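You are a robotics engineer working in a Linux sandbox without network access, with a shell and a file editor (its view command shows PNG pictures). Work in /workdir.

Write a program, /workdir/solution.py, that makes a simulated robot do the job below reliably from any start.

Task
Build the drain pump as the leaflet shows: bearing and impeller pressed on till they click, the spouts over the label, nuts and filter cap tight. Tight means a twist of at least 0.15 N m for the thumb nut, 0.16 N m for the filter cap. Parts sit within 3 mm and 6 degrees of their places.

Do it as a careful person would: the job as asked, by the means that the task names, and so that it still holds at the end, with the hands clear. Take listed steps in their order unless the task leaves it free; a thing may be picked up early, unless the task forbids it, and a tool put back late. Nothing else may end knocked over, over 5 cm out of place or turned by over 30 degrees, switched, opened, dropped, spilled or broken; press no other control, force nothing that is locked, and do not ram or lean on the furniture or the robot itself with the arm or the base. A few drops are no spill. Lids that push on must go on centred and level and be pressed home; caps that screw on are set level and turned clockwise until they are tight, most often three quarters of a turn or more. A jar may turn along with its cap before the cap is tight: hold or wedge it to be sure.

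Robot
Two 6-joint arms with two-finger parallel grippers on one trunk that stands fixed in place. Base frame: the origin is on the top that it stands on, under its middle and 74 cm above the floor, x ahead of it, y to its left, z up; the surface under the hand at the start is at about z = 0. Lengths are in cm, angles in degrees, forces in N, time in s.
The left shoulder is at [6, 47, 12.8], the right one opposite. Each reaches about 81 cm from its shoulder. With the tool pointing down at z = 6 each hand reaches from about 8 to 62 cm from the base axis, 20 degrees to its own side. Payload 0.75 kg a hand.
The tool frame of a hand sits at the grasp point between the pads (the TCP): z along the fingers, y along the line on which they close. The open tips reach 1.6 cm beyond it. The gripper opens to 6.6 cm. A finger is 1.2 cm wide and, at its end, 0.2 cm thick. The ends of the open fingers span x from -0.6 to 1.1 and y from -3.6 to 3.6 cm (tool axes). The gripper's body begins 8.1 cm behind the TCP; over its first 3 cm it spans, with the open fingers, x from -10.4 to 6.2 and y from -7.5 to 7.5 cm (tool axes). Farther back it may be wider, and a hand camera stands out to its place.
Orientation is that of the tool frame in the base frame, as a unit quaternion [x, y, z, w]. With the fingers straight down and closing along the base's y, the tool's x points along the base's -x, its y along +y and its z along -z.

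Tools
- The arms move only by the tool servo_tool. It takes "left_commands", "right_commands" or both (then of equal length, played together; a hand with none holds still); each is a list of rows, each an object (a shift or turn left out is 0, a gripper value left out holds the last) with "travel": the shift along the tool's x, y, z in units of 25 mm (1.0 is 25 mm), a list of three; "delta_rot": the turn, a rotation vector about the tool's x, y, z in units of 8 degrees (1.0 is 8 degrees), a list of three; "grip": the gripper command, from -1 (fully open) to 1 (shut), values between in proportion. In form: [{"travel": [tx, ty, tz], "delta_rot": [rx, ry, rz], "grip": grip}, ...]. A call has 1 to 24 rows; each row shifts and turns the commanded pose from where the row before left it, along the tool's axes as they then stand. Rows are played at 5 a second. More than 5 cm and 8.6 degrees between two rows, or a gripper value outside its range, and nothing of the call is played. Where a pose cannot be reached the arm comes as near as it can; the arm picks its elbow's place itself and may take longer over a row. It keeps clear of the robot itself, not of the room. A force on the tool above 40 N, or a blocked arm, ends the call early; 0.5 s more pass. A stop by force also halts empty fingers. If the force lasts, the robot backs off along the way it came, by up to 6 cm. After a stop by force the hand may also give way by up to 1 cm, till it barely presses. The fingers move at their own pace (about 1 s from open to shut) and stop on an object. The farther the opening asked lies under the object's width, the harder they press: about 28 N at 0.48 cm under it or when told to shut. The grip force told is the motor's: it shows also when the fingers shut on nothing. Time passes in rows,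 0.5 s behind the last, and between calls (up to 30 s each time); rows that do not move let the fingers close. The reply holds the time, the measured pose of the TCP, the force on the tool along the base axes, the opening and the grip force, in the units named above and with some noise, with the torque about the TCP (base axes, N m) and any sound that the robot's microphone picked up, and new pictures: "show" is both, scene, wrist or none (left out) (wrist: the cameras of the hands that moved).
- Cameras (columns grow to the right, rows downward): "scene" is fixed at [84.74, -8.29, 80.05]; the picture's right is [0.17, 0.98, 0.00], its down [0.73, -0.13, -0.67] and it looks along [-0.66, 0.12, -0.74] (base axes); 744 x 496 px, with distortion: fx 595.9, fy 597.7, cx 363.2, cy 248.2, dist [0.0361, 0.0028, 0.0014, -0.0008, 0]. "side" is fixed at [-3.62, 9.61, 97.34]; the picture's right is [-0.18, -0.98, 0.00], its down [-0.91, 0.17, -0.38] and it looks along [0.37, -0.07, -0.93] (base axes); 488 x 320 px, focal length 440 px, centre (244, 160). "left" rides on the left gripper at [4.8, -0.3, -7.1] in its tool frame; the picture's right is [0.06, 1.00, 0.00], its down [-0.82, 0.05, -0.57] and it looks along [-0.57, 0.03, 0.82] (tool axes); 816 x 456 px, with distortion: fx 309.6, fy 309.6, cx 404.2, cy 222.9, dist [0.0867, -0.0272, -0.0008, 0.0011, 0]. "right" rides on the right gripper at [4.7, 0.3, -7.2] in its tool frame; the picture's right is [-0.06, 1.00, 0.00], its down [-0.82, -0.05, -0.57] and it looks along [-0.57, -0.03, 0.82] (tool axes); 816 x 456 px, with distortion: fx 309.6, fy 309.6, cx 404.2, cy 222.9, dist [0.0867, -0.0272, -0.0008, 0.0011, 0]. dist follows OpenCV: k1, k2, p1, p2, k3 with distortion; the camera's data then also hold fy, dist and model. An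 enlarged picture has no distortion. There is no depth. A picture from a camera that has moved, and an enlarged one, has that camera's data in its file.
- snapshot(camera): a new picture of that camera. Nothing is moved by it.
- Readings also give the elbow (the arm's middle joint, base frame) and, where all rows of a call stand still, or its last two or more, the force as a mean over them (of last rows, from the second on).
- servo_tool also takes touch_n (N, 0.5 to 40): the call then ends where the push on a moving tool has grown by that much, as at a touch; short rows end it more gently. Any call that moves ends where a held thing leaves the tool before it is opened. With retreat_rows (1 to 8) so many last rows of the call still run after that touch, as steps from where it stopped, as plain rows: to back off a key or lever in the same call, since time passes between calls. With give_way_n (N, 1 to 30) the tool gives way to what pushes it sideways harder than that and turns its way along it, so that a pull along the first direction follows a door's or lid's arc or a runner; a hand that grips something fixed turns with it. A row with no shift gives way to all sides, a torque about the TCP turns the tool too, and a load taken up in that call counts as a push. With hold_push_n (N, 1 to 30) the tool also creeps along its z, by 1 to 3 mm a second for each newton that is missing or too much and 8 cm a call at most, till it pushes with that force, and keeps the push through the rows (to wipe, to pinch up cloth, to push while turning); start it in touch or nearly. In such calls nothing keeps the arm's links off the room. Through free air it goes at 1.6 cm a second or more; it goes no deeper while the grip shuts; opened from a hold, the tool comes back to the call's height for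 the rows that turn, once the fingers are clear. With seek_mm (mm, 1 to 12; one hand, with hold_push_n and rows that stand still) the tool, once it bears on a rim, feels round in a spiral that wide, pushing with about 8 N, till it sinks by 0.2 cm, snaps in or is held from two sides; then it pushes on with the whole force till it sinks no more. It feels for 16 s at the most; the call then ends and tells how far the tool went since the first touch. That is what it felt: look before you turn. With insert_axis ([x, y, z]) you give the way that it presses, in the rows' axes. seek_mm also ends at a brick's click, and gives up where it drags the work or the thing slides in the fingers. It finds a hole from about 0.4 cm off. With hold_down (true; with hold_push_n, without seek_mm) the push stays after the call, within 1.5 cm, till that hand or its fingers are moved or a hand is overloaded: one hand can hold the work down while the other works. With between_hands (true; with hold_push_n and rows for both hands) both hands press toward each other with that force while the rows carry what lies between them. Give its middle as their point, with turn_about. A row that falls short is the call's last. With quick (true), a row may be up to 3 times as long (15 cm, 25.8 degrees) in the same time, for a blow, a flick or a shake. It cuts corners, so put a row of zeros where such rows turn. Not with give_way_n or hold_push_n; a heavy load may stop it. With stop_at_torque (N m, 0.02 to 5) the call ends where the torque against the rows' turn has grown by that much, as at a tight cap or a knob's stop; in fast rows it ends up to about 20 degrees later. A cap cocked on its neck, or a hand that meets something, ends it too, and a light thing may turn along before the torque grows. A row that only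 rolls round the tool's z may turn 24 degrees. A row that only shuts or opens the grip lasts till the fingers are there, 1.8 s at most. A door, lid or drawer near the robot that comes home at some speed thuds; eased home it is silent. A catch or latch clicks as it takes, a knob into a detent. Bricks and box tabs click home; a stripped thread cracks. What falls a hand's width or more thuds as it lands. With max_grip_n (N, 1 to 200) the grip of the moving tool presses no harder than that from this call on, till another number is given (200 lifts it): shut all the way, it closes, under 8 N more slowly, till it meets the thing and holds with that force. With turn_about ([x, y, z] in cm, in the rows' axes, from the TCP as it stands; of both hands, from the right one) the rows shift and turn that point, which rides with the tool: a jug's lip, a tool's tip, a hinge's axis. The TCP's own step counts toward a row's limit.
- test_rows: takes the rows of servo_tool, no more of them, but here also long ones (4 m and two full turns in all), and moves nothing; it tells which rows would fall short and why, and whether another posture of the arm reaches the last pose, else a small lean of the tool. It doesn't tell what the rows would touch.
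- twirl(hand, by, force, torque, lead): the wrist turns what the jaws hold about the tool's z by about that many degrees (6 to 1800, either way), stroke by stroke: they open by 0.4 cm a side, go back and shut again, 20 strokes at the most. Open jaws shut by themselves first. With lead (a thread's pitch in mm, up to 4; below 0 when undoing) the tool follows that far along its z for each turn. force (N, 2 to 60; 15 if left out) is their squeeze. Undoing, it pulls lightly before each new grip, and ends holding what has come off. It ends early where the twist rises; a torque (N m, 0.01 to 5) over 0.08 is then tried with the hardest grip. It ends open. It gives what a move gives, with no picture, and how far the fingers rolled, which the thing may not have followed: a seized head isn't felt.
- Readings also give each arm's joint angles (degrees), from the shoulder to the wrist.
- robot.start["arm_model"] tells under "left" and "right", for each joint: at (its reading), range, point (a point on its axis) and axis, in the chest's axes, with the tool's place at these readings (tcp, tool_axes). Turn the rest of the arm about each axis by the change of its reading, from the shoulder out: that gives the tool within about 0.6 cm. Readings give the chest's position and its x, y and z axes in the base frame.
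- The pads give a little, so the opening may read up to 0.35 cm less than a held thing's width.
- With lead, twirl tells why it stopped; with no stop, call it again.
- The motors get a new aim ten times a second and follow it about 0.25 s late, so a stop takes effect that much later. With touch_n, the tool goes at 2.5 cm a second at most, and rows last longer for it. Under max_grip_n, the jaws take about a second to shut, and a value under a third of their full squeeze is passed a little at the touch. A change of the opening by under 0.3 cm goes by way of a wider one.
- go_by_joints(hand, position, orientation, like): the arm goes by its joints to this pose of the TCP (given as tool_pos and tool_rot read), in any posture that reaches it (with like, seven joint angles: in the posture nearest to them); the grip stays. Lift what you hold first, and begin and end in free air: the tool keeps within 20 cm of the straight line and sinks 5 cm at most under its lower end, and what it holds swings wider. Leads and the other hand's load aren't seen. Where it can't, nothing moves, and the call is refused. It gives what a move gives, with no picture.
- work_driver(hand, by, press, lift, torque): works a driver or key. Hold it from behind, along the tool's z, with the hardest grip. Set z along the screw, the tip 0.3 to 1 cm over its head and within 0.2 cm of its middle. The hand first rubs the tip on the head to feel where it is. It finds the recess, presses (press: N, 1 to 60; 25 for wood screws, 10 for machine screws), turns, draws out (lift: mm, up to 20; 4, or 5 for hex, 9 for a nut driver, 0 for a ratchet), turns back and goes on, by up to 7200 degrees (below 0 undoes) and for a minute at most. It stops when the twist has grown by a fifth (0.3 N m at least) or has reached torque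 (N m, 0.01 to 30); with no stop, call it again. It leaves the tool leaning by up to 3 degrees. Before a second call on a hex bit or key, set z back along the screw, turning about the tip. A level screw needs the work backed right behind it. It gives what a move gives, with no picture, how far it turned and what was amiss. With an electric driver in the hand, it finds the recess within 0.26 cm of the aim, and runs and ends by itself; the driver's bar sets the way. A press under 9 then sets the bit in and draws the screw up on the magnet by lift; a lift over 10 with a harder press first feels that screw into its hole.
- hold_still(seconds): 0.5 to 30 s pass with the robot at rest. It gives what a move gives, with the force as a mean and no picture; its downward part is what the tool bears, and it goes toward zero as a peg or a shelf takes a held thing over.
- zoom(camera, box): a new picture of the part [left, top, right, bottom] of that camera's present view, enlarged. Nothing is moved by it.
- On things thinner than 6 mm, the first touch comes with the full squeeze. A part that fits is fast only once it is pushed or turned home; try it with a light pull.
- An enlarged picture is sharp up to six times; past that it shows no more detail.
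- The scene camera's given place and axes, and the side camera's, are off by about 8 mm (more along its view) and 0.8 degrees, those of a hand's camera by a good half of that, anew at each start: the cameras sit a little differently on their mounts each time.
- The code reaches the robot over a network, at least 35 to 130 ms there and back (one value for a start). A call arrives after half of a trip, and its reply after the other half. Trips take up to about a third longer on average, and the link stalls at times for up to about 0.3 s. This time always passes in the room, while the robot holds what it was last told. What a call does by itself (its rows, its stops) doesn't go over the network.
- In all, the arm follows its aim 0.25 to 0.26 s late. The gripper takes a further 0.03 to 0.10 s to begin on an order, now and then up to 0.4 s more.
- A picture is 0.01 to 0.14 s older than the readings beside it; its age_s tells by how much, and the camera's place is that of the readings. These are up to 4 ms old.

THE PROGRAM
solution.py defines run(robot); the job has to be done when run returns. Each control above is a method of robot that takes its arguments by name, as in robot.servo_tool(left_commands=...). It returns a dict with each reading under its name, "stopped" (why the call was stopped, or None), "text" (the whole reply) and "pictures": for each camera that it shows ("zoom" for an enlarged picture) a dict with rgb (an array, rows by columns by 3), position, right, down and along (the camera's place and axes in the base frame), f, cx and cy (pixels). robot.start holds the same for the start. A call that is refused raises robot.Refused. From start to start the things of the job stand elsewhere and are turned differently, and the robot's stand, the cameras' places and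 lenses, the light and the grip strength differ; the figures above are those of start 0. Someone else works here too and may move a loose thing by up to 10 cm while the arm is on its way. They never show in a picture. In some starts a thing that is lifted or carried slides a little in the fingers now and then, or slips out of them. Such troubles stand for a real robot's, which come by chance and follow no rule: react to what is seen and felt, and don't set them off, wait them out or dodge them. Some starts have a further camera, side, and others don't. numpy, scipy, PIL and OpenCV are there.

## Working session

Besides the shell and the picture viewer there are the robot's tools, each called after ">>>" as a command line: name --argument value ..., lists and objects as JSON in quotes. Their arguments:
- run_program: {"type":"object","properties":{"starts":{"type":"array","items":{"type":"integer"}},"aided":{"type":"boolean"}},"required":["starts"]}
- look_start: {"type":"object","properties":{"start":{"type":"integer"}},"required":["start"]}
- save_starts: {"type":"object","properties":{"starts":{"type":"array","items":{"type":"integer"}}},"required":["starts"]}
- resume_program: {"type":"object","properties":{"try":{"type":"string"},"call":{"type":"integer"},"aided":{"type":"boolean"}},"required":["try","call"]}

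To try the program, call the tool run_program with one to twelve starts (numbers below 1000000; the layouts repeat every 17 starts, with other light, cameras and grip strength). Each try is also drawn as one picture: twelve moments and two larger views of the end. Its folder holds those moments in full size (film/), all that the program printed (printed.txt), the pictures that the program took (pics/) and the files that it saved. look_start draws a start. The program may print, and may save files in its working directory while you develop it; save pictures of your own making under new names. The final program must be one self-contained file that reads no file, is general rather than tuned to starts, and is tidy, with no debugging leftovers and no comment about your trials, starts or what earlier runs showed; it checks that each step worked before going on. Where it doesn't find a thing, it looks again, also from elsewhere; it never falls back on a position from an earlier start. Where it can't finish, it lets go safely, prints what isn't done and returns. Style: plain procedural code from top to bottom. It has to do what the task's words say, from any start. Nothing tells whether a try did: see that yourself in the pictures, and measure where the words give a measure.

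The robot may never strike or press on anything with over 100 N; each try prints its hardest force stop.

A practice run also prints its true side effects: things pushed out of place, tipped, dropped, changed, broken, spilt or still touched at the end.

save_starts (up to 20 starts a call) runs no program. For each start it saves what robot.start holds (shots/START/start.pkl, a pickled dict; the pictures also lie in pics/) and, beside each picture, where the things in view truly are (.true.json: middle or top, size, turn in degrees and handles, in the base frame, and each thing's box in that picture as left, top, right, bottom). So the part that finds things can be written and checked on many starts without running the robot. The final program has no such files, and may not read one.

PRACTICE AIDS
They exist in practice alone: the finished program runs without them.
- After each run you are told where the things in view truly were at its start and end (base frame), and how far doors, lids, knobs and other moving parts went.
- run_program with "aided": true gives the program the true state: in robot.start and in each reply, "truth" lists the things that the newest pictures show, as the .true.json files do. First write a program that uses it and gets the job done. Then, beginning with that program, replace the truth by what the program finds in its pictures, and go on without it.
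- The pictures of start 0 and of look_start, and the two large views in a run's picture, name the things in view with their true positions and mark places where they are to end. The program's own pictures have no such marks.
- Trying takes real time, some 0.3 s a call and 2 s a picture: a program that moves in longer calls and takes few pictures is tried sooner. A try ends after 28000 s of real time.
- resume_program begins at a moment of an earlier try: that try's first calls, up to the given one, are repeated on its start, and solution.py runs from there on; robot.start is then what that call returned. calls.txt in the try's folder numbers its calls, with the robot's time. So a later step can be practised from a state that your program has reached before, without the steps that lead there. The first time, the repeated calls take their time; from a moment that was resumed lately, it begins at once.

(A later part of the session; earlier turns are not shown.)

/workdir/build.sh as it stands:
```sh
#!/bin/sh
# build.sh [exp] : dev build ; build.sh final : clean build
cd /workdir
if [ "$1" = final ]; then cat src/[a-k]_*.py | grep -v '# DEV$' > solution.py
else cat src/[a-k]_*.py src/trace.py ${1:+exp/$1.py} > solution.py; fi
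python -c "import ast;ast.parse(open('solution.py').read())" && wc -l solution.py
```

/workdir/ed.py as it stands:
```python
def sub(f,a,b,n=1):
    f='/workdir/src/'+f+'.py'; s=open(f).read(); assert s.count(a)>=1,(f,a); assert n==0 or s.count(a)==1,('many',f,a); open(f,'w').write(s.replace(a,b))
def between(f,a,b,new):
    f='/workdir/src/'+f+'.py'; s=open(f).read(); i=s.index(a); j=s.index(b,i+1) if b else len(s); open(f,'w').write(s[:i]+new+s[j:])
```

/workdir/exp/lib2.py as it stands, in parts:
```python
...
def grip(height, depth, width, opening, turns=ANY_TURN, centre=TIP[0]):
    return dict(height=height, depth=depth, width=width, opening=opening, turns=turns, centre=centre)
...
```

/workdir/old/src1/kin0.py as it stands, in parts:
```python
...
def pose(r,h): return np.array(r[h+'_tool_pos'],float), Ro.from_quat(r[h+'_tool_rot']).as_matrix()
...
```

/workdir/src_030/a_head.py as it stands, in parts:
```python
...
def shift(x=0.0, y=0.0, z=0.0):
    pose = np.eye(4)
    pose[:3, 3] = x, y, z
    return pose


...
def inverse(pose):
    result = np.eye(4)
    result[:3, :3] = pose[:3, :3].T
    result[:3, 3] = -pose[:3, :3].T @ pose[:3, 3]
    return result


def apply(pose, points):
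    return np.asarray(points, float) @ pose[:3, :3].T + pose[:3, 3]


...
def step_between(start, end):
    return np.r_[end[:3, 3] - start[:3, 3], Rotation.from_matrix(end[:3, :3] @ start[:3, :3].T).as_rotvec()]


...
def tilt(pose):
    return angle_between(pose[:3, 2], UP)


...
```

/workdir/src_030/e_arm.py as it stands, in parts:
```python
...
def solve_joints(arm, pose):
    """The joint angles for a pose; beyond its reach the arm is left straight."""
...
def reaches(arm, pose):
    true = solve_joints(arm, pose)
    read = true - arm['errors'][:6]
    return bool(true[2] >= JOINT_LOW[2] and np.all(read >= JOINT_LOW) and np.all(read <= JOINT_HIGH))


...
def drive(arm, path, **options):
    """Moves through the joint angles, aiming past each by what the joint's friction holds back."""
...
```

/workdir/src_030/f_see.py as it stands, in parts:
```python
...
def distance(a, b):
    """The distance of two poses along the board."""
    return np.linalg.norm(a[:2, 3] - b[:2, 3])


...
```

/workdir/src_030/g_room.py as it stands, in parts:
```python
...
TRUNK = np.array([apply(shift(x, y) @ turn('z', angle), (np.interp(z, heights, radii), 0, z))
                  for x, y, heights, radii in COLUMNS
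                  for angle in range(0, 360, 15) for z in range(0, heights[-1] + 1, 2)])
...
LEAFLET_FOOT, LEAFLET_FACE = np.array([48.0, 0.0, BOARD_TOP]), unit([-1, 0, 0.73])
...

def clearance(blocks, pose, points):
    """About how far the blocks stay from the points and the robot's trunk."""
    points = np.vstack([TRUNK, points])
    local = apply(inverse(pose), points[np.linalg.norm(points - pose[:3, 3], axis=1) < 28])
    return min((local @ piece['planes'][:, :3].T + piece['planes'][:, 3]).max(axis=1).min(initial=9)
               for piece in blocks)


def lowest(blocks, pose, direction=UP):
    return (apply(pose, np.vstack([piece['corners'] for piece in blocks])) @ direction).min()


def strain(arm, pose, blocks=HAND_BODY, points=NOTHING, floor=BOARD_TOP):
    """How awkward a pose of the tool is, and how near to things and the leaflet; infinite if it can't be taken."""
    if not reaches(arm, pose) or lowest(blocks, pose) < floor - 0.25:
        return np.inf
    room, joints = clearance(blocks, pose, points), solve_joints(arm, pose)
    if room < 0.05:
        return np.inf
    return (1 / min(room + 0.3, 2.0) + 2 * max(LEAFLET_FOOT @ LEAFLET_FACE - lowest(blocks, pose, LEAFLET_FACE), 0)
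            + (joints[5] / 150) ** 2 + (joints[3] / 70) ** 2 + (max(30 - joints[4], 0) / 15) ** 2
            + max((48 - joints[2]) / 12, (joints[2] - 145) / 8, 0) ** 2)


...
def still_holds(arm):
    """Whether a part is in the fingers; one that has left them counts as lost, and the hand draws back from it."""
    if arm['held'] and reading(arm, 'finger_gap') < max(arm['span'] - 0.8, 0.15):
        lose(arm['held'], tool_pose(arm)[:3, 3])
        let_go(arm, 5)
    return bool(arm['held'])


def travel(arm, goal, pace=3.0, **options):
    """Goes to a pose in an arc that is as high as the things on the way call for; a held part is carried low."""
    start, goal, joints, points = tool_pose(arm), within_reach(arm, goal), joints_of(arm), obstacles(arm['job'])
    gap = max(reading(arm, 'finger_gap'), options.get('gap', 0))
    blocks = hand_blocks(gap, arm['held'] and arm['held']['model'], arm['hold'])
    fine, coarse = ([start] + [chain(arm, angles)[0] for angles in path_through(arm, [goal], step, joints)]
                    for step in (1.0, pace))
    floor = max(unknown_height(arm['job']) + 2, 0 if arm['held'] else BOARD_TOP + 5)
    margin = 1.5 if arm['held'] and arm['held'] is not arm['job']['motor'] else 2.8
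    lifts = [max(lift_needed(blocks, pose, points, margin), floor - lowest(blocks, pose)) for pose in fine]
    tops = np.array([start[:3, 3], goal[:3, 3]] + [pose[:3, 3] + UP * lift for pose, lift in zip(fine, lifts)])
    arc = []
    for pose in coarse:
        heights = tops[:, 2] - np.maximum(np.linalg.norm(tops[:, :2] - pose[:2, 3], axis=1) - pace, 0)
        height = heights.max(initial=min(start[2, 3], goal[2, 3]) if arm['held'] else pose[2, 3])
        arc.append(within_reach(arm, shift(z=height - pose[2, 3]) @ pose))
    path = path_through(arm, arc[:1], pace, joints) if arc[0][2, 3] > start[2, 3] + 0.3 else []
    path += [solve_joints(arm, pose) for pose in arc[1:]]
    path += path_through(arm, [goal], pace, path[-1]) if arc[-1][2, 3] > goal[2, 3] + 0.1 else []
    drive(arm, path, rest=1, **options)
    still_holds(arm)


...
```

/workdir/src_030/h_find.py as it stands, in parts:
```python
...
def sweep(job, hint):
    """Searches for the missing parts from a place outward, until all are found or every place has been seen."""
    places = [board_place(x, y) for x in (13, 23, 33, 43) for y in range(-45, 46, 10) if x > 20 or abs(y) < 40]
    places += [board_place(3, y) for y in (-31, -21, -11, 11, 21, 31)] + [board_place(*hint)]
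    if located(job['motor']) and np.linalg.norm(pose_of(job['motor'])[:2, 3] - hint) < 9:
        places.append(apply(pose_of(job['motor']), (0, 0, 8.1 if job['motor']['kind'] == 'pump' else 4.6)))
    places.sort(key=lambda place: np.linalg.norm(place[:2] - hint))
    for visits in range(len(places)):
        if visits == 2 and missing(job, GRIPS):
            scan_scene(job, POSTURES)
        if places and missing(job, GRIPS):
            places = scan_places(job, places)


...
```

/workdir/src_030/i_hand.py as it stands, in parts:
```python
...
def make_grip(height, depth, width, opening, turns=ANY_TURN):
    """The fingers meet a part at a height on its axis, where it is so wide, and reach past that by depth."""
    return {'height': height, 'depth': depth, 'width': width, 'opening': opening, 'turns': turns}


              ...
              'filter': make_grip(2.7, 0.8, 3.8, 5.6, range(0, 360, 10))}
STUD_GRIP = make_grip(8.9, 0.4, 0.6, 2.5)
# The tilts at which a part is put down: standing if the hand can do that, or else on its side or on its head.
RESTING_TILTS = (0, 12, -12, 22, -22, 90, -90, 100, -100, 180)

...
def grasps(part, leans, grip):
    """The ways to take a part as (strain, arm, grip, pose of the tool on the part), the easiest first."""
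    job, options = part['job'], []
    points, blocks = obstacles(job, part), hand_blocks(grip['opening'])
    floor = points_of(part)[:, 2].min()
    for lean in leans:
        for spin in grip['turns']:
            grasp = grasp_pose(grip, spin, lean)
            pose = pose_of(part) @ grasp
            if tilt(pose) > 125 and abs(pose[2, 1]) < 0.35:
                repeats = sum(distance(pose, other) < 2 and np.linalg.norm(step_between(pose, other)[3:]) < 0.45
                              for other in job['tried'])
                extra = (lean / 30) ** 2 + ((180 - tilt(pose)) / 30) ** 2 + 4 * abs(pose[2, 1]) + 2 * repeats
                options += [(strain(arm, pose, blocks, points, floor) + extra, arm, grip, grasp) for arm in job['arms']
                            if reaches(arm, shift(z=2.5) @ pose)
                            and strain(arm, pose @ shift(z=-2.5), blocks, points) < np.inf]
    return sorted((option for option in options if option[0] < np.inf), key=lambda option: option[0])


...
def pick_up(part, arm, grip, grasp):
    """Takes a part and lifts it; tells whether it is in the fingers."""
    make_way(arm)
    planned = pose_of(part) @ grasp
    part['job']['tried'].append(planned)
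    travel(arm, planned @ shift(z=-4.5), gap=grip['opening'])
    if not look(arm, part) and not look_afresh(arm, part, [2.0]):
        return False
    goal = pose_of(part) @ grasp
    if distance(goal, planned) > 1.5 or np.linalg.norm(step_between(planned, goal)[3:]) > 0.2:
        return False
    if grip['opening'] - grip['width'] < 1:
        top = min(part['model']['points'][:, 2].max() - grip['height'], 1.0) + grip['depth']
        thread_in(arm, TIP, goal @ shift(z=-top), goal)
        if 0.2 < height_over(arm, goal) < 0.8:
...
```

View /workdir/pics/m.png

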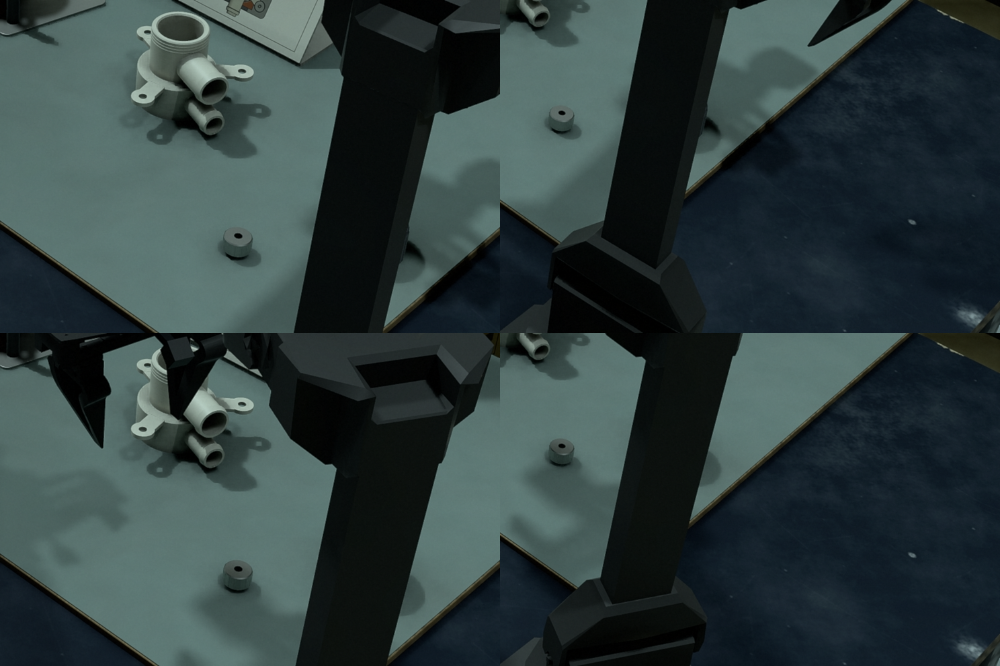

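```bash
cd /workdir && PYTHONPATH=. python - <<'E'
from ed import *
sub('i_hand','''            if tilt(pose) > 125 and abs(pose[2, 1]) < 0.35:
''','''            way_in = (clearance(blocks, pose @ shift(z=-back), points) for back in (RUN_UP / 2, RUN_UP))
            if tilt(pose) > 125 and abs(pose[2, 1]) < 0.35 and min(way_in) > 0.4:
''')
sub('i_hand','''                            if reaches(arm, shift(z=2.5) @ pose)
                            and strain(arm, pose @ shift(z=-2.5), blocks, points) < np.inf]
''','''                            if reaches(arm, shift(z=2.5) @ pose) and reaches(arm, pose @ shift(z=-2.5))]
''')
sub('i_hand','''STUD_GRIP = make_grip(8.9, 0.4, 0.6, 2.5)
''','''STUD_GRIP = make_grip(8.9, 0.4, 0.6, 2.5)
RUN_UP = 4.5
''')
sub('i_hand','''    travel(arm, planned @ shift(z=-4.5), gap=grip['opening'])
    if not look''','''    if not travel(arm, planned @ shift(z=-RUN_UP), gap=grip['opening']):
        return False
    if not look''')
sub('g_room','''    """Goes to a pose in an arc that is as high as the things on the way call for; a held part is carried low."""''',
'''    """Goes to a pose in an arc as high as the things on the way call for; tells whether nothing stopped it."""''')
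sub('g_room','''    drive(arm, path, rest=1, **options)
    still_holds(arm)
''','''    stopped = drive(arm, path, rest=1, **options)['stopped']
    still_holds(arm)
    return not stopped
''')
sub('h_find','''    places.sort(key=lambda place: np.linalg.norm(place[:2] - hint))''','''    places.sort(key=lambda place: np.linalg.norm(place[:2] - hint) + 20 * (place[0] < 5))''')
E
cat runs/0[23][0-9]_*/log.txt | grep " ! servo_tool stopped" | sed 's/.*servo_tool stopped//; s/in row [0-9]*//; s/[0-9][0-9.]*/N/g' | cut -c1-150 | sort | uniq -c | sort -rn
```

```text
     93   (left hand): it sank and bears again, or is held from two sides; the commanded pose is now the measured one ['the left tool went since the first tou
     74   (right hand): it sank and bears again, or is held from two sides; the commanded pose is now the measured one ['the right tool went since the first t
     15   (right hand): the held thing left the tool; the commanded pose is now the measured one []
     11   (left hand): the held thing left the tool; the commanded pose is now the measured one []
      9   (right hand): the force on the tool passed its limit at N N (the readings are from after the stop); the commanded pose is now the measured one []
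      4   (left hand): the force on the tool passed its limit at N N (the readings are from after the stop); the commanded pose is now the measured one []
      2   (right hand): the torque grew by the amount asked; the commanded pose is now the measured one []
      1   (left hand): the held thing left the tool; the commanded pose is now the measured one ['heard: thud']
```

```bash
cd /workdir && grep -n "clearance" src/*.py mock.py exp/*.py | cut -c1-160; PYTHONPATH=. python - <<'E'
from ed import *
between('g_room','def clearance(','def lowest(','''def crowding(blocks, pose, points):
    """How near the blocks come to the points and to the robot's trunk, as a cost; infinite if they touch."""
    points = np.vstack([TRUNK, points])
    local = apply(inverse(pose), points[np.linalg.norm(points - pose[:3, 3], axis=1) < 28])
    room = min((local @ piece['planes'][:, :3].T + piece['planes'][:, 3]).max(axis=1).min(initial=9)
               for piece in blocks)
    return 1 / min(room + 0.3, 2.0) if room > 0.05 else np.inf


''')
sub('g_room','''    room, joints = clearance(blocks, pose, points), solve_joints(arm, pose)
    if room < 0.05:
        return np.inf
    return (1 / min(room + 0.3, 2.0) + 2 * max(LEAFLET_FOOT @ LEAFLET_FACE - lowest(blocks, pose, LEAFLET_FACE), 0)
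''','''    joints, past_leaflet = solve_joints(arm, pose), LEAFLET_FOOT @ LEAFLET_FACE - lowest(blocks, pose, LEAFLET_FACE)
    return (crowding(blocks, pose, points) + 2 * max(past_leaflet, 0)
''')
between('i_hand','''            way_in = (''','''    return sorted((option''','''            if tilt(pose) > 125 and abs(pose[2, 1]) < 0.35:
                repeats = sum(distance(pose, other) < 2 and np.linalg.norm(step_between(pose, other)[3:]) < 0.45
                              for other in job['tried'])
                extra = ((lean / 30) ** 2 + ((180 - tilt(pose)) / 30) ** 2 + 4 * abs(pose[2, 1]) + 2 * repeats
                         + max(crowding(blocks, pose @ shift(z=-back), points) for back in (RUN_UP / 2, RUN_UP)))
                options += [(strain(arm, pose, blocks, points, floor) + extra, arm, grip, grasp) for arm in job['arms']
                            if reaches(arm, shift(z=2.5) @ pose) and reaches(arm, pose @ shift(z=-2.5))]
''')
E
sed -n 1,200p mock.py | cut -c1-200
```

```text
src/g_room.py:36:def clearance(blocks, pose, points):
src/g_room.py:52:    room, joints = clearance(blocks, pose, points), solve_joints(arm, pose)
src/i_hand.py:47:            way_in = (clearance(blocks, pose @ shift(z=-back), points) for back in (RUN_UP / 2, RUN_UP))
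"""kinematic mock: checks planning logic on all layouts. usage: mock.py start..."""
import sys, pickle, json, os, time, glob, traceback
os.environ['OPENBLAS_NUM_THREADS']='1'
import numpy as np
def one(n,*mv):
    n=int(n); mv=list(mv); tag=' '.join(mv)
    S={}
    exec(compile(open('/workdir/solution.py').read(),'solution.py','exec'),S)
    g=type('G',(),{k:staticmethod(v) if callable(v) else v for k,v in S.items() if not k.startswith('__')})
    os.makedirs('/tmp/mock/%d'%n,exist_ok=True); os.chdir('/tmp/mock/%d'%n)
    if os.path.exists('log.txt'): os.remove('log.txt')
    start=pickle.load(open('/workdir/shots/%d/start.pkl'%n,'rb'))
    seen={}
    for f in glob.glob('/workdir/shots/%d/pics/*.true.json'%n):
        for t in json.load(open(f))['things']:
            if t['name'] in S['_NAMES']: seen[t['name'],tuple(t['centre'])]=t
    W=[]
    for t in seen.values():
        k=S['_NAMES'][t['name']]; p=g.truth_pose(t)
        if t['tilt']>2:
            p=g.shift(*t['centre'])@g.turn('y',-t['tilt'])@g.turn('z',t['yaw'])@g.shift(*-g.middle_of(S['MODELS'][k]))@g.shift(y={'motor':-1.1}.get(k,0))
        W.append({'kind':k,'pose':p,'turned':0})
    if len(W)!=11: print('only',[w['kind'] for w in W])
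    ring=[w for w in W if w['kind']=='ring'][0]
    W.append({'kind':'collar','pose':g.shift(ring['pose'][0,3]-9.3,ring['pose'][1,3]-4.6,0.9)})
    hits={}
    class R:
        class Refused(Exception): pass
        def __init__(s):
            s.start=start; s.t=0; s.A={}
            for a in('left','right'):
                p=g.shift(*start[a+'_tool_pos']); p[:3,:3]=S['Rotation'].from_quat(start[a+'_tool_rot']).as_matrix()
                s.A[a]={'p':p,'gap':6.6,'held':None,'T':0.1,'mount':g.inverse(p)@g.camera_pose(start['pictures'][a])}
        def reply(s,stopped=None,text=''):
            r={'time_s':s.t,'stopped':stopped,'text':text or 'time_s','pictures':{'zoom':None}}
            for a,A in s.A.items():
                r.update({a+'_tool_pos':A['p'][:3,3].tolist(),a+'_tool_rot':S['Rotation'].from_matrix(A['p'][:3,:3]).as_quat().tolist(),a+'_finger_gap':A['gap'],a+'_force':[0,0,0],a+'_wrist_torque':[0
            return r
        def zoom(s,camera,box):
            s.t+=.15; r=s.reply(); p=dict(start['pictures'][camera]); h,w=p['rgb'].shape[:2]; json.dumps(box)
            assert 0<=box[0]<box[2]<=w and 0<=box[1]<box[3]<=h,box
            z=w/(box[2]-box[0]); p.update(f=p['f']*z,cx=(p['cx']-box[0])*z,cy=(p['cy']-box[1])*z,dist=None)
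            if camera in s.A:
                c=s.A[camera]['p']@s.A[camera]['mount']; p.update(position=c[:3,3],right=c[:3,0],down=c[:3,1],along=c[:3,2])
            r['pictures']={'zoom':p}; return r
        def servo_tool(s,**k):
            a='left' if 'left_commands' in k else 'right'; A=s.A[a]; rows=k[a+'_commands']; text=''
            json.dumps(k)
            assert 1<=len(rows)<=24
            s.t+=.6
            for r in rows:
                s.t+=.2
                tr=np.array(r.get('travel',[0,0,0]))*2.5; ro=np.array(r.get('delta_rot',[0,0,0]))*8.
                assert np.linalg.norm(tr)<=5 and (np.linalg.norm(ro)<=8.6 or (not tr.any() and not ro[:2].any() and abs(ro[2])<=24)),r
                if 'grip' in r:
                    want=(1-r['grip'])*3.3; tip=g.apply(A['p'],S['TIP'])
                    if len(rows)==1: s.t+=.6
                    if want>A['gap'] or not A['held']:
                        if A['held']:
                            w=A['held']; A['held']=None; w['on']=w['pose'][2,3]>8
                            mo=W[[x['kind'] for x in W].index('motor')]
                            for st in [np.eye(4)]+S['POSTS']:
                                if w is not mo and g.distance(w['pose'],mo['pose']@st)<.6: w['pose'][:2,3]=(mo['pose']@st)[:2,3]
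                            low=g.apply(w['pose'],S['MODELS'][w['kind']]['points'])[:,2].min()
                            if low<1.3 and g.tilt(w['pose'])<45 and (w['kind']!='rotor' or g.distance(w['pose'],W[[x['kind'] for x in W].index('motor')]['pose'])>1): w['pose']=g.swung(g.shift(z=.9-w['
                        old=A['gap']; A['gap']=want
                        for w in W:
                            for G in (S['GRIPS'].get(w['kind']),S['SIDE_GRIPS'].get(w['kind'])):
                                if G and want<G['width']<old and not w.get('buried') and np.linalg.norm(g.apply(w['pose'],(0,0,G['height']))-tip)<(1.9 if w['kind']=='cap' else 1.0) and G['width']-.1>A
                                    A['gap']=G['width']-.1; w=W[[x['kind'] for x in W].index('motor')] if w['kind']=='housing' and any(x.get('turned') for x in W) else w; A['held']=w; A['hold']=g.inve
                                    w['load']=[o for o in W if o is not w and (g.distance(o['pose'],w['pose'])<1 or g.distance(o['pose'],w['pose'])<6.5 and o['pose'][2,3]>6)]
                    mo=W[[x['kind'] for x in W].index('motor')]
                    if not A['held'] and A['gap']<.3 and any(np.linalg.norm(g.apply(mo['pose']@p,(0,0,8.9))-tip)<.8 for p in S['POSTS']):
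                        A['gap']=.5; A['held']=mo; A['hold']=g.inverse(A['p'])@mo['pose']; mo['load']=[o for o in W if o is not mo and (g.distance(o['pose'],mo['pose'])<1 or g.distance(o['pose'],mo['p
                if mv and A['held'] and A['held']['kind']==mv[0] and 'CHECKPOINT '+mv[0] in open('log.txt').read() and tr.any():
                    mo=W[[x['kind'] for x in W].index('motor')]['pose'].copy()
                    T=g.shift(float(mv[1]),float(mv[2]))@mo@g.turn('z',float(mv[3]))@g.inverse(mo); mv.clear()
                    for o in W:
                        if o is not A['held'] and (g.distance(o['pose'],mo)<1 or g.distance(o['pose'],mo)<6.5 and o['pose'][2,3]>6): o['pose']=T@o['pose']
                d=g.shift(*tr); d[:3,:3]=S['Rotation'].from_rotvec(np.radians(ro)).as_matrix()
                before=A['p']; A['p']=A['p']@d; w=A['held']; A['T']=.1*np.sign(ro[2]) if ro[2] else A['T']
                if w and w['kind'] in('nut','cap') and not tr.any() and ro[2]>0:
                    w['turned']+=ro[2]; full={'nut':2300,'cap':1080}[w['kind']]
                    w['pose'][2,3]=.9+S['THREADS'][w['kind']]['tight']+.7*max(0,1-w['turned']/full)
                    if w['turned']>full:
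                        A['T']=.4
                        if 'stop_at_torque' in k: return s.reply('torque')
                elif w and tr.any() and not w.get('on'):
                    z=w['pose'][2,3]; old=w['pose']; w['pose']=A['p']@A['hold']
                    if w['kind']=='motor':
                        for o in w['load']: o['pose']=w['pose']@g.inverse(old)@o['pose']
                    if w['kind'] in S['CLICKING'] and z>S['HEIGHTS'][w['kind']][1]+.9>w['pose'][2,3]: text='heard: snap'
                for pose in (A['p'],g.nudged(before,g.step_between(before,A['p'])/2)):
                  for o in W:
                    if o is not w and not o.get('buried') and g.distance(o['pose'],pose)<22:
                        loc=g.apply(g.inverse(pose)@o['pose'],S['MODELS'][o['kind']]['points'][::2])
                        c=min((loc@b['planes'][:,:3].T+b['planes'][:,3]).max(axis=1).min() for b in s.blocks(A['gap']))
                        if c<-0.1: hits.setdefault((o['kind'],w and w['kind']),[]).append((S['_T']['calls'],round(float(c),1)))
            return s.reply(None,text)
        cache={}
        def blocks(s,gap):
            gap=round(gap,1)
            if gap not in s.cache: s.cache[gap]=g.hand_blocks(gap)
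            return s.cache[gap]
    robot=R()
    def nearest(kind,pose): return min((w for w in W if w['kind']==kind),key=lambda w:np.linalg.norm(w['pose'][:3,3]-pose[:3,3]))
    def matches(model,guesses,covariance,view,slack,screens=(),keep=4,likely=None):
        np.linalg.inv(covariance)
        kinds=[k.replace('pump','motor') for k,v in S['MODELS'].items() if v is model]
        info=np.linalg.inv(g.spread(.02,.02,.2,.2))
        if not kinds: return [{'pose':guesses[0],'information':info,'score':.8,'proof':.8,'count':200}]
        out=[]; mid=g.middle_of(model)
        for w in W:
            if w['kind']==kinds[0] and any(np.linalg.norm(g.apply(w['pose'],mid)-g.apply(q,mid))<slack*1.25+.5 and g.angle_between(q[:3,2],w['pose'][:3,2])<16 for q in guesses):
                if slack==.7 and w['pose'][2,3]<guesses[0][2,3]: w['pose'][2,3]=guesses[0][2,3]
                if slack==.7 and w['kind']=='housing':
                    for o in W: o['buried']=o['kind'] in('rotor','bearing','impeller','ring')
                c=len(g.visible_edges(model,w['pose'],view,[*view['screens'],*screens])[0])
                g.log(' look',kinds[0],c)
                out.append({'pose':g.nearest_twin(kinds[0],w['pose'].copy(),guesses[0]),'information':info,'score':.7,'proof':.75*min(c/60,1),'count':c})
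        return out
    S.update(matches=matches,has_colour=lambda *a:True,make_view=lambda p:g.make_lens(p)|{'screens':[]},trace=lambda *a:None,checkpoint=lambda job,name,*e:g.log('CHECKPOINT',name),STICKING=np.zeros(6)
    t0=time.process_time()
    try: S['run'](robot)
    except Exception: print(''.join(traceback.format_exc().splitlines(True)[-4:]))
    L=open('log.txt').read()
    print(n,tag,'calls',S['_T']['calls'],'t %.0f cpu %.0f'%(robot.t,time.process_time()-t0),'visits',L.count('VISIT'),'reloc',[l.split()[3] for l in L.splitlines() if 'RELOCATE' in l],'drags',L.count(
for n in sys.argv[1:]: one(*n.split(','))
```

```bash
cd /workdir && ./build.sh && (python mock.py 0 1 2 3 4 5 6 7 8 > /tmp/m1 2>&1 & python mock.py 9 10 11 12 13 14 15 16 > /tmp/m2 2>&1; wait); cat /tmp/m1 /tmp/m2 | grep -v "^The pump is built" | cut -c1-200
```

```text
2231 solution.py
0  calls 500 t 705 cpu 21 visits 9 reloc ['cap', 'motor'] drags 0 hits {('housing', 'nut'): (31, 227, -0.3)}
1  calls 490 t 697 cpu 23 visits 9 reloc ['nut', 'motor'] drags 0 hits {('motor', None): (6, 133, -0.1), ('housing', 'nut'): (5, 292, -0.2)}
2  calls 477 t 665 cpu 18 visits 9 reloc ['motor'] drags 0 hits {('motor', None): (6, 121, -0.1), ('housing', 'nut'): (51, 205, -0.3)}
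3  calls 499 t 705 cpu 16 visits 10 reloc ['filter', 'motor'] drags 0 hits {('motor', None): (6, 142, -0.1), ('housing', 'nut'): (4, 377, -0.2)}
4  calls 498 t 724 cpu 16 visits 11 reloc ['nut', 'motor'] drags 0 hits {('motor', None): (6, 137, -0.1), ('housing', 'nut'): (51, 222, -0.3)}
5  calls 532 t 748 cpu 21 visits 12 reloc ['housing', 'motor', 'bearing'] drags 0 hits {('housing', 'nut'): (4, 332, -0.2)}
6  calls 561 t 792 cpu 24 visits 14 reloc ['housing', 'motor', 'impeller', 'filter'] drags 0 hits {('housing', 'nut'): (8, 420, -0.3)}
7  calls 474 t 662 cpu 15 visits 9 reloc ['motor'] drags 0 hits {('motor', None): (6, 118, -0.1), ('housing', 'nut'): (4, 352, -0.2)}
8  calls 511 t 700 cpu 21 visits 11 reloc ['motor', 'nut'] drags 0 hits {('motor', None): (6, 140, -0.1), ('housing', 'nut'): (4, 390, -0.2)}
9  calls 499 t 701 cpu 25 visits 10 reloc ['nut', 'motor'] drags 0 hits {('motor', None): (6, 143, -0.1), ('housing', 'nut'): (19, 377, -0.2)}
10  calls 503 t 707 cpu 21 visits 8 reloc ['nut', 'motor'] drags 0 hits {('housing', 'nut'): (4, 381, -0.2)}
11  calls 512 t 709 cpu 19 visits 12 reloc ['bearing', 'motor'] drags 0 hits {('motor', None): (6, 154, -0.1), ('housing', 'nut'): (31, 240, -0.3)}
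12  calls 507 t 717 cpu 20 visits 10 reloc ['housing', 'nut', 'motor'] drags 0 hits {('housing', 'nut'): (4, 385, -0.2)}
13  calls 545 t 742 cpu 27 visits 13 reloc ['nut', 'nut', 'motor', 'filter'] drags 0 hits {('motor', None): (6, 175, -0.1), ('housing', 'nut'): (4, 334, -0.2)}
14  calls 547 t 746 cpu 22 visits 14 reloc ['cap', 'motor', 'housing', 'filter'] drags 0 hits {('motor', None): (6, 160, -0.1), ('housing', 'nut'): (4, 409, -0.2)}
15  calls 499 t 712 cpu 17 visits 9 reloc ['impeller', 'motor'] drags 0 hits {('motor', None): (6, 138, -0.1), ('housing', 'nut'): (32, 225, -0.3)}
16  calls 488 t 695 cpu 24 visits 8 reloc ['motor'] drags 0 hits {('motor', None): (6, 128, -0.1), ('housing', 'nut'): (27, 216, -0.3)}
```

>>> run_program --starts '[86,88,91,97,99,100,101,1234,50021,777777]'

```text
start 86: the program ran to its end; ended at 1008 s after 561 calls; force stops 0; side effects: none; picture: runs/031_start86/film.png
truly, at the start (base frame, cm): pump motor middle [38.3, 6.5, 5.6], turned 145.0 degrees; magnet rotor middle [16.1, -1.7, 4.0], turned 35.0 degrees; seal ring middle [32.4, 21.6, 2.0], turned -89.0 degrees; pump housing middle [41.6, -28.7, 4.7], turned -73.0 degrees; fluff filter middle [40.3, 19.7, 3.5], turned -120.0 degrees; brass bearing middle [24.3, 11.4, 1.5], turned -61.0 degrees; impeller middle [25.2, 40.2, 1.7], turned -139.0 degrees; thumb nut middle [14.9, -17.4, 1.7], turned 71.0 degrees; thumb nut middle [18.5, 3.7, 1.7], turned -100.0 degrees; thumb nut middle [38.2, -8.7, 1.7], turned -124.0 degrees; filter cap middle [24.4, -32.3, 2.9], turned -105.0 degrees; drain pump kit board middle [41.2, 3.2, 0.9], turned -89.0 degrees; leaflet middle [58.3, 3.6, 14.2], turned -89.0 degrees
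truly, at the end (base frame, cm): pump motor middle [28.6, -0.8, 5.6], turned -131.0 degrees; magnet rotor middle [27.7, -0.1, 4.6], turned 11.0 degrees; seal ring middle [27.7, -0.1, 5.8], turned -140.0 degrees; pump housing middle [27.7, 0.0, 9.3], turned -132.0 degrees; fluff filter middle [27.7, 0.0, 11.5], turned -86.0 degrees; brass bearing middle [27.7, -0.1, 5.8], turned -97.0 degrees; impeller middle [27.7, -0.1, 7.2], turned 123.0 degrees; thumb nut middle [31.9, -3.8, 9.7], turned -34.0 degrees; thumb nut middle [28.8, 5.4, 9.7], turned -93.0 degrees; thumb nut middle [22.4, -1.9, 9.7], turned 157.0 degrees; filter cap middle [27.7, -0.1, 13.8], turned -94.0 degrees
The pump is built.

start 88: the program ran to its end; ended at 1040 s after 591 calls; force stops 0; side effects: none; picture: runs/031_start88/film.png
truly, at the start (base frame, cm): pump motor middle [36.7, -6.2, 5.6], turned 154.0 degrees; magnet rotor middle [23.2, -10.2, 4.0], turned 135.0 degrees; seal ring middle [33.0, 13.7, 2.0], turned -92.0 degrees; pump housing middle [35.4, -25.4, 4.7], turned -92.0 degrees; fluff filter middle [22.7, 0.5, 3.5], turned 41.0 degrees; brass bearing middle [43.2, 15.2, 1.5], turned 152.0 degrees; impeller middle [40.2, 27.2, 1.7], turned -110.0 degrees; thumb nut middle [34.1, 6.6, 1.7], turned -89.0 degrees; thumb nut middle [14.9, -33.1, 1.7], turned -125.0 degrees; thumb nut middle [31.8, -37.1, 1.7], turned 100.0 degrees; filter cap middle [38.6, -36.7, 2.9], turned 7.0 degrees; drain pump kit board middle [40.8, -5.1, 0.9], turned -92.0 degrees; leaflet middle [57.8, -5.8, 14.2], turned -92.0 degrees
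truly, at the end (base frame, cm): pump motor middle [24.4, 0.9, 5.6], turned 161.0 degrees; magnet rotor middle [24.7, 2.0, 4.6], turned 129.0 degrees; seal ring middle [24.7, 1.9, 5.8], turned -84.0 degrees; pump housing middle [24.8, 1.9, 9.3], turned 161.0 degrees; fluff filter middle [24.8, 1.9, 11.5], turned 57.0 degrees; brass bearing middle [24.7, 2.0, 5.8], turned 88.0 degrees; impeller middle [24.7, 2.0, 7.2], turned -123.0 degrees; thumb nut middle [30.2, 3.1, 9.7], turned -112.0 degrees; thumb nut middle [21.0, 6.2, 9.7], turned -159.0 degrees; thumb nut middle [22.9, -3.4, 9.7], turned 134.0 degrees; filter cap middle [24.8, 1.9, 13.8], turned 42.0 degrees; drain pump kit board middle [40.8, -5.2, 0.9], turned -92.0 degrees
The pump is built.

start 91: the program ran to its end; ended at 1201 s after 656 calls; force stops 0; side effects: none; picture: runs/031_start91/film.png
truly, at the start (base frame, cm): pump motor middle [37.4, 1.5, 5.6], turned 93.0 degrees; magnet rotor middle [24.6, 24.6, 4.0], turned 103.0 degrees; seal ring middle [34.7, 13.5, 2.0], turned -90.0 degrees; pump housing middle [19.0, -5.8, 4.7], turned -179.0 degrees; fluff filter middle [12.1, 11.1, 1.9], turned 86.0 degrees; brass bearing middle [35.5, 21.1, 1.5], turned -34.0 degrees; impeller middle [15.3, 18.8, 1.4], turned 121.0 degrees; thumb nut middle [21.6, 11.8, 1.7], turned -111.0 degrees; thumb nut middle [28.6, -41.0, 1.7], turned -3.0 degrees; thumb nut middle [45.2, -15.0, 1.7], turned -77.0 degrees; filter cap middle [36.7, -15.6, 2.9], turned -33.0 degrees; drain pump kit board middle [43.2, -5.0, 0.9], turned -90.0 degrees; leaflet middle [60.3, -5.0, 14.2], turned -90.0 degrees
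truly, at the end (base frame, cm): pump motor middle [24.2, 1.0, 5.6], turned 112.0 degrees; magnet rotor middle [25.2, 1.5, 4.6], turned 48.0 degrees; seal ring middle [25.1, 1.4, 5.8], turned -150.0 degrees; pump housing middle [25.2, 1.4, 9.3], turned 113.0 degrees; fluff filter middle [25.2, 1.4, 11.5], turned 113.0 degrees; brass bearing middle [25.2, 1.4, 5.8], turned -83.0 degrees; impeller middle [25.2, 1.5, 7.2], turned 36.0 degrees; thumb nut middle [20.0, -0.7, 9.7], turned -48.0 degrees; thumb nut middle [25.9, 7.0, 9.7], turned 29.0 degrees; thumb nut middle [29.6, -2.0, 9.7], turned -159.0 degrees; filter cap middle [25.1, 1.4, 13.8], turned -10.0 degrees
The pump is built.

start 97: the program ran to its end; ended at 987 s after 574 calls; force stops 0; side effects: none; picture: runs/031_start97/film.png
truly, at the start (base frame, cm): pump motor middle [36.3, -6.4, 5.6], turned -92.0 degrees; magnet rotor middle [44.5, 12.7, 4.0], turned -66.0 degrees; seal ring middle [34.4, 12.2, 2.0], turned -92.0 degrees; pump housing middle [17.7, -11.6, 4.7], turned -87.0 degrees; fluff filter middle [19.5, 14.3, 3.5], turned 38.0 degrees; brass bearing middle [46.2, 1.9, 1.5], turned 142.0 degrees; impeller middle [24.4, 26.1, 1.7], turned 163.0 degrees; thumb nut middle [18.4, -31.4, 1.7], turned -95.0 degrees; thumb nut middle [40.6, -17.0, 1.7], turned -14.0 degrees; thumb nut middle [25.8, -1.5, 1.7], turned -70.0 degrees; filter cap middle [31.1, -20.4, 2.9], turned -167.0 degrees; drain pump kit board middle [42.2, -6.6, 0.9], turned -92.0 degrees; leaflet middle [59.3, -7.2, 14.2], turned -92.0 degrees
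truly, at the end (base frame, cm): pump motor middle [28.1, -1.3, 5.6], turned -122.0 degrees; magnet rotor middle [27.2, -0.7, 4.6], turned -94.0 degrees; seal ring middle [27.2, -0.7, 5.8], turned -131.0 degrees; pump housing middle [27.1, -0.6, 9.3], turned -122.0 degrees; fluff filter middle [27.2, -0.7, 11.5], turned 103.0 degrees; brass bearing middle [27.2, -0.7, 5.8], turned 63.0 degrees; impeller middle [27.2, -0.7, 7.2], turned 134.0 degrees; thumb nut middle [22.2, -3.3, 9.7], turned -117.0 degrees; thumb nut middle [31.9, -3.6, 9.7], turned -81.0 degrees; thumb nut middle [27.3, 4.9, 9.7], turned -138.0 degrees; filter cap middle [27.2, -0.7, 13.8], turned -146.0 degrees; drain pump kit board middle [42.3, -6.6, 0.9], turned -92.0 degrees
The pump is built.

start 99: the program ran to its end; ended at 999 s after 601 calls; force stops 0; side effects: none; picture: runs/031_start99/film.png
truly, at the start (base frame, cm): pump motor middle [16.1, 1.0, 5.6], turned 78.0 degrees; magnet rotor middle [24.5, 24.2, 4.0], turned 96.0 degrees; seal ring middle [34.9, 17.3, 2.0], turned -90.0 degrees; pump housing middle [14.8, -21.6, 4.5], turned 168.0 degrees; fluff filter middle [14.7, 15.7, 3.0], turned -121.0 degrees; brass bearing middle [44.3, 6.2, 1.5], turned 35.0 degrees; impeller middle [45.3, 30.0, 1.7], turned -99.0 degrees; thumb nut middle [45.7, 11.3, 1.7], turned 27.0 degrees; thumb nut middle [38.1, -12.2, 1.7], turned -68.0 degrees; thumb nut middle [36.8, -33.9, 1.7], turned 6.0 degrees; filter cap middle [30.6, 0.9, 2.9], turned 136.0 degrees; drain pump kit board middle [43.4, -1.2, 0.9], turned -90.0 degrees; leaflet middle [60.5, -1.3, 14.2], turned -90.0 degrees
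truly, at the end (base frame, cm): pump motor middle [25.0, 2.4, 5.6], turned 12.0 degrees; magnet rotor middle [25.2, 1.4, 4.6], turned 27.0 degrees; seal ring middle [25.2, 1.3, 5.8], turned -126.0 degrees; pump housing middle [25.2, 1.2, 9.3], turned 11.0 degrees; fluff filter middle [25.1, 1.3, 11.5], turned -93.0 degrees; brass bearing middle [25.2, 1.3, 5.8], turned 15.0 degrees; impeller middle [25.2, 1.4, 7.2], turned -154.0 degrees; thumb nut middle [24.1, 6.8, 9.7], turned -24.0 degrees; thumb nut middle [21.1, -2.4, 9.7], turned -93.0 degrees; thumb nut middle [30.6, -0.4, 9.7], turned -56.0 degrees; filter cap middle [25.2, 1.3, 13.8], turned 139.0 degrees
The pump is built.

start 100: the program ran to its end; ended at 1045 s after 592 calls; force stops 0; side effects: none; picture: runs/031_start100/film.png
truly, at the start (base frame, cm): pump motor middle [32.0, -4.0, 5.6], turned -121.0 degrees; magnet rotor middle [29.8, 11.0, 4.0], turned 16.0 degrees; seal ring middle [34.3, 16.9, 2.0], turned -90.0 degrees; pump housing middle [38.5, -22.1, 4.7], turned -90.0 degrees; fluff filter middle [23.5, 23.0, 3.5], turned 163.0 degrees; brass bearing middle [17.1, 4.7, 1.5], turned -63.0 degrees; impeller middle [20.4, -6.2, 1.7], turned -97.0 degrees; thumb nut middle [18.6, 12.4, 1.7], turned 46.0 degrees; thumb nut middle [17.8, -13.9, 1.7], turned 8.0 degrees; thumb nut middle [17.0, -27.6, 1.7], turned 117.0 degrees; filter cap middle [36.4, -36.5, 2.9], turned 51.0 degrees; drain pump kit board middle [42.9, -1.6, 0.9], turned -90.0 degrees; leaflet middle [60.0, -1.5, 14.2], turned -90.0 degrees
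truly, at the end (base frame, cm): pump motor middle [25.9, -2.6, 5.6], turned -127.0 degrees; magnet rotor middle [25.1, -2.0, 4.6], turned -14.0 degrees; seal ring middle [25.0, -2.0, 5.8], turned -149.0 degrees; pump housing middle [25.1, -1.9, 9.3], turned -127.0 degrees; fluff filter middle [25.1, -1.9, 11.5], turned 98.0 degrees; brass bearing middle [25.1, -2.0, 5.8], turned -176.0 degrees; impeller middle [25.1, -2.0, 7.2], turned -89.0 degrees; thumb nut middle [19.9, -4.2, 9.7], turned 18.0 degrees; thumb nut middle [25.8, 3.6, 9.7], turned 11.0 degrees; thumb nut middle [29.5, -5.4, 9.7], turned 34.0 degrees; filter cap middle [25.1, -1.9, 13.8], turned 110.0 degrees
The pump is built.

start 101: the program ran to its end; ended at 1021 s after 601 calls; force stops 0; side effects: none; picture: runs/031_start101/film.png
truly, at the start (base frame, cm): pump motor middle [17.2, 2.1, 5.7], turned -90.0 degrees; magnet rotor middle [42.7, 1.3, 4.0], turned -82.0 degrees; seal ring middle [35.3, 17.6, 2.0], turned -90.0 degrees; pump housing middle [43.2, -29.0, 4.7], turned 174.0 degrees; fluff filter middle [35.8, 2.4, 3.5], turned 152.0 degrees; brass bearing middle [28.8, -6.7, 1.5], turned 37.0 degrees; impeller middle [43.6, 13.1, 1.7], turned -175.0 degrees; thumb nut middle [29.7, -35.6, 1.7], turned -153.0 degrees; thumb nut middle [37.8, -9.7, 1.7], turned -35.0 degrees; thumb nut middle [26.7, -11.7, 1.7], turned -46.0 degrees; filter cap middle [18.5, -29.7, 2.9], turned 133.0 degrees; drain pump kit board middle [43.8, -0.9, 0.9], turned -90.0 degrees; leaflet middle [60.9, -0.9, 14.2], turned -90.0 degrees
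truly, at the end (base frame, cm): pump motor middle [22.2, 4.2, 5.6], turned 36.0 degrees; magnet rotor middle [22.8, 3.3, 4.6], turned -111.0 degrees; seal ring middle [22.8, 3.3, 5.8], turned -165.0 degrees; pump housing middle [22.9, 3.3, 9.3], turned 36.0 degrees; fluff filter middle [22.9, 3.4, 11.5], turned 110.0 degrees; brass bearing middle [22.8, 3.3, 5.8], turned -76.0 degrees; impeller middle [22.8, 3.3, 7.2], turned 141.0 degrees; thumb nut middle [20.5, -1.8, 9.7], turned -137.0 degrees; thumb nut middle [19.5, 7.8, 9.7], turned -7.0 degrees; thumb nut middle [28.4, 3.8, 9.7], turned -114.0 degrees; filter cap middle [22.8, 3.4, 13.8], turned 149.0 degrees
The pump is built.

start 1234: the program ran to its end; ended at 965 s after 569 calls; force stops 0; side effects: none; picture: runs/031_start1234/film.png
truly, at the start (base frame, cm): pump motor middle [18.9, -22.5, 5.6], turned -43.0 degrees; magnet rotor middle [43.7, -4.1, 4.0], turned 3.0 degrees; seal ring middle [32.2, 14.1, 2.0], turned -90.0 degrees; pump housing middle [38.6, -18.8, 4.7], turned 90.0 degrees; fluff filter middle [37.9, 33.6, 3.5], turned -115.0 degrees; brass bearing middle [34.3, 25.0, 1.5], turned -30.0 degrees; impeller middle [24.1, 13.3, 1.7], turned -48.0 degrees; thumb nut middle [16.3, -2.5, 1.7], turned 94.0 degrees; thumb nut middle [23.6, -10.9, 1.7], turned 109.0 degrees; thumb nut middle [36.6, -30.3, 1.7], turned 130.0 degrees; filter cap middle [26.9, -39.8, 2.9], turned -125.0 degrees; drain pump kit board middle [40.6, -4.5, 0.9], turned -90.0 degrees; leaflet middle [57.6, -4.6, 14.2], turned -90.0 degrees
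truly, at the end (base frame, cm): pump motor middle [26.5, 1.1, 5.6], turned -89.0 degrees; magnet rotor middle [25.4, 1.1, 4.6], turned 75.0 degrees; seal ring middle [25.4, 1.0, 5.8], turned -93.0 degrees; pump housing middle [25.4, 1.0, 9.3], turned -88.0 degrees; fluff filter middle [25.5, 1.1, 11.5], turned 91.0 degrees; brass bearing middle [25.4, 1.0, 5.8], turned -88.0 degrees; impeller middle [25.4, 1.1, 7.2], turned -44.0 degrees; thumb nut middle [31.0, 1.1, 9.7], turned 118.0 degrees; thumb nut middle [22.5, 5.8, 9.7], turned -152.0 degrees; thumb nut middle [22.7, -3.9, 9.7], turned 123.0 degrees; filter cap middle [25.5, 1.0, 13.8], turned -80.0 degrees
The pump is built.

start 50021: the program ran to its end; ended at 955 s after 590 calls; force stops 0; side effects: none; picture: runs/031_start50021/film.png
truly, at the start (base frame, cm): pump motor middle [23.8, -3.5, 5.6], turned -166.0 degrees; magnet rotor middle [24.9, -22.1, 4.0], turned -50.0 degrees; seal ring middle [34.1, 14.8, 2.0], turned -91.0 degrees; pump housing middle [37.4, -24.3, 4.7], turned -91.0 degrees; fluff filter middle [29.3, 30.8, 3.5], turned 5.0 degrees; brass bearing middle [25.8, 23.4, 1.5], turned 54.0 degrees; impeller middle [18.1, 24.1, 1.7], turned 129.0 degrees; thumb nut middle [26.8, -42.6, 1.7], turned -94.0 degrees; thumb nut middle [40.6, 3.8, 1.7], turned -9.0 degrees; thumb nut middle [36.1, -15.0, 1.7], turned -113.0 degrees; filter cap middle [18.1, -35.8, 2.9], turned 109.0 degrees; drain pump kit board middle [42.3, -3.8, 0.9], turned -91.0 degrees; leaflet middle [59.4, -4.1, 14.2], turned -91.0 degrees
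truly, at the end (base frame, cm): pump motor middle [23.8, 0.6, 5.6], turned 149.0 degrees; magnet rotor middle [24.4, 1.5, 4.6], turned -76.0 degrees; seal ring middle [24.4, 1.5, 5.8], turned -99.0 degrees; pump housing middle [24.3, 1.5, 9.3], turned 149.0 degrees; fluff filter middle [24.3, 1.5, 11.5], turned -76.0 degrees; brass bearing middle [24.3, 1.5, 5.8], turned -5.0 degrees; impeller middle [24.4, 1.5, 7.2], turned 133.0 degrees; thumb nut middle [29.9, 1.4, 9.7], turned -116.0 degrees; thumb nut middle [21.6, 6.4, 9.7], turned -57.0 degrees; thumb nut middle [21.5, -3.3, 9.7], turned -144.0 degrees; filter cap middle [24.3, 1.4, 13.8], turned 142.0 degrees
The pump is built.

start 777777: the program ran to its end; ended at 1012 s after 579 calls; force stops 0; side effects: none; picture: runs/031_start777777/film.png
truly, at the start (base frame, cm): pump motor middle [18.9, -22.5, 5.6], turned -43.0 degrees; magnet rotor middle [43.7, -4.1, 4.0], turned 3.0 degrees; seal ring middle [32.2, 14.1, 2.0], turned -90.0 degrees; pump housing middle [38.6, -18.8, 4.7], turned 90.0 degrees; fluff filter middle [37.9, 33.6, 3.5], turned -115.0 degrees; brass bearing middle [34.3, 25.0, 1.5], turned -30.0 degrees; impeller middle [24.1, 13.3, 1.7], turned -48.0 degrees; thumb nut middle [16.3, -2.5, 1.7], turned 94.0 degrees; thumb nut middle [23.6, -10.9, 1.7], turned 109.0 degrees; thumb nut middle [36.6, -30.3, 1.7], turned 130.0 degrees; filter cap middle [26.9, -39.8, 2.9], turned -125.0 degrees; drain pump kit board middle [40.6, -4.5, 0.9], turned -90.0 degrees; leaflet middle [57.6, -4.6, 14.2], turned -90.0 degrees
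truly, at the end (base frame, cm): pump motor middle [25.5, 1.6, 5.6], turned -81.0 degrees; magnet rotor middle [24.4, 1.4, 4.6], turned 81.0 degrees; seal ring middle [24.4, 1.4, 5.8], turned -97.0 degrees; pump housing middle [24.4, 1.5, 9.3], turned -81.0 degrees; fluff filter middle [24.5, 1.5, 11.5], turned 98.0 degrees; brass bearing middle [24.4, 1.4, 5.8], turned -84.0 degrees; impeller middle [24.4, 1.4, 7.2], turned -37.0 degrees; thumb nut middle [30.0, 2.2, 9.7], turned 101.0 degrees; thumb nut middle [20.9, 5.8, 9.7], turned -138.0 degrees; thumb nut middle [22.4, -3.8, 9.7], turned 127.0 degrees; filter cap middle [24.5, 1.5, 13.8], turned -92.0 degrees
The pump is built.
```

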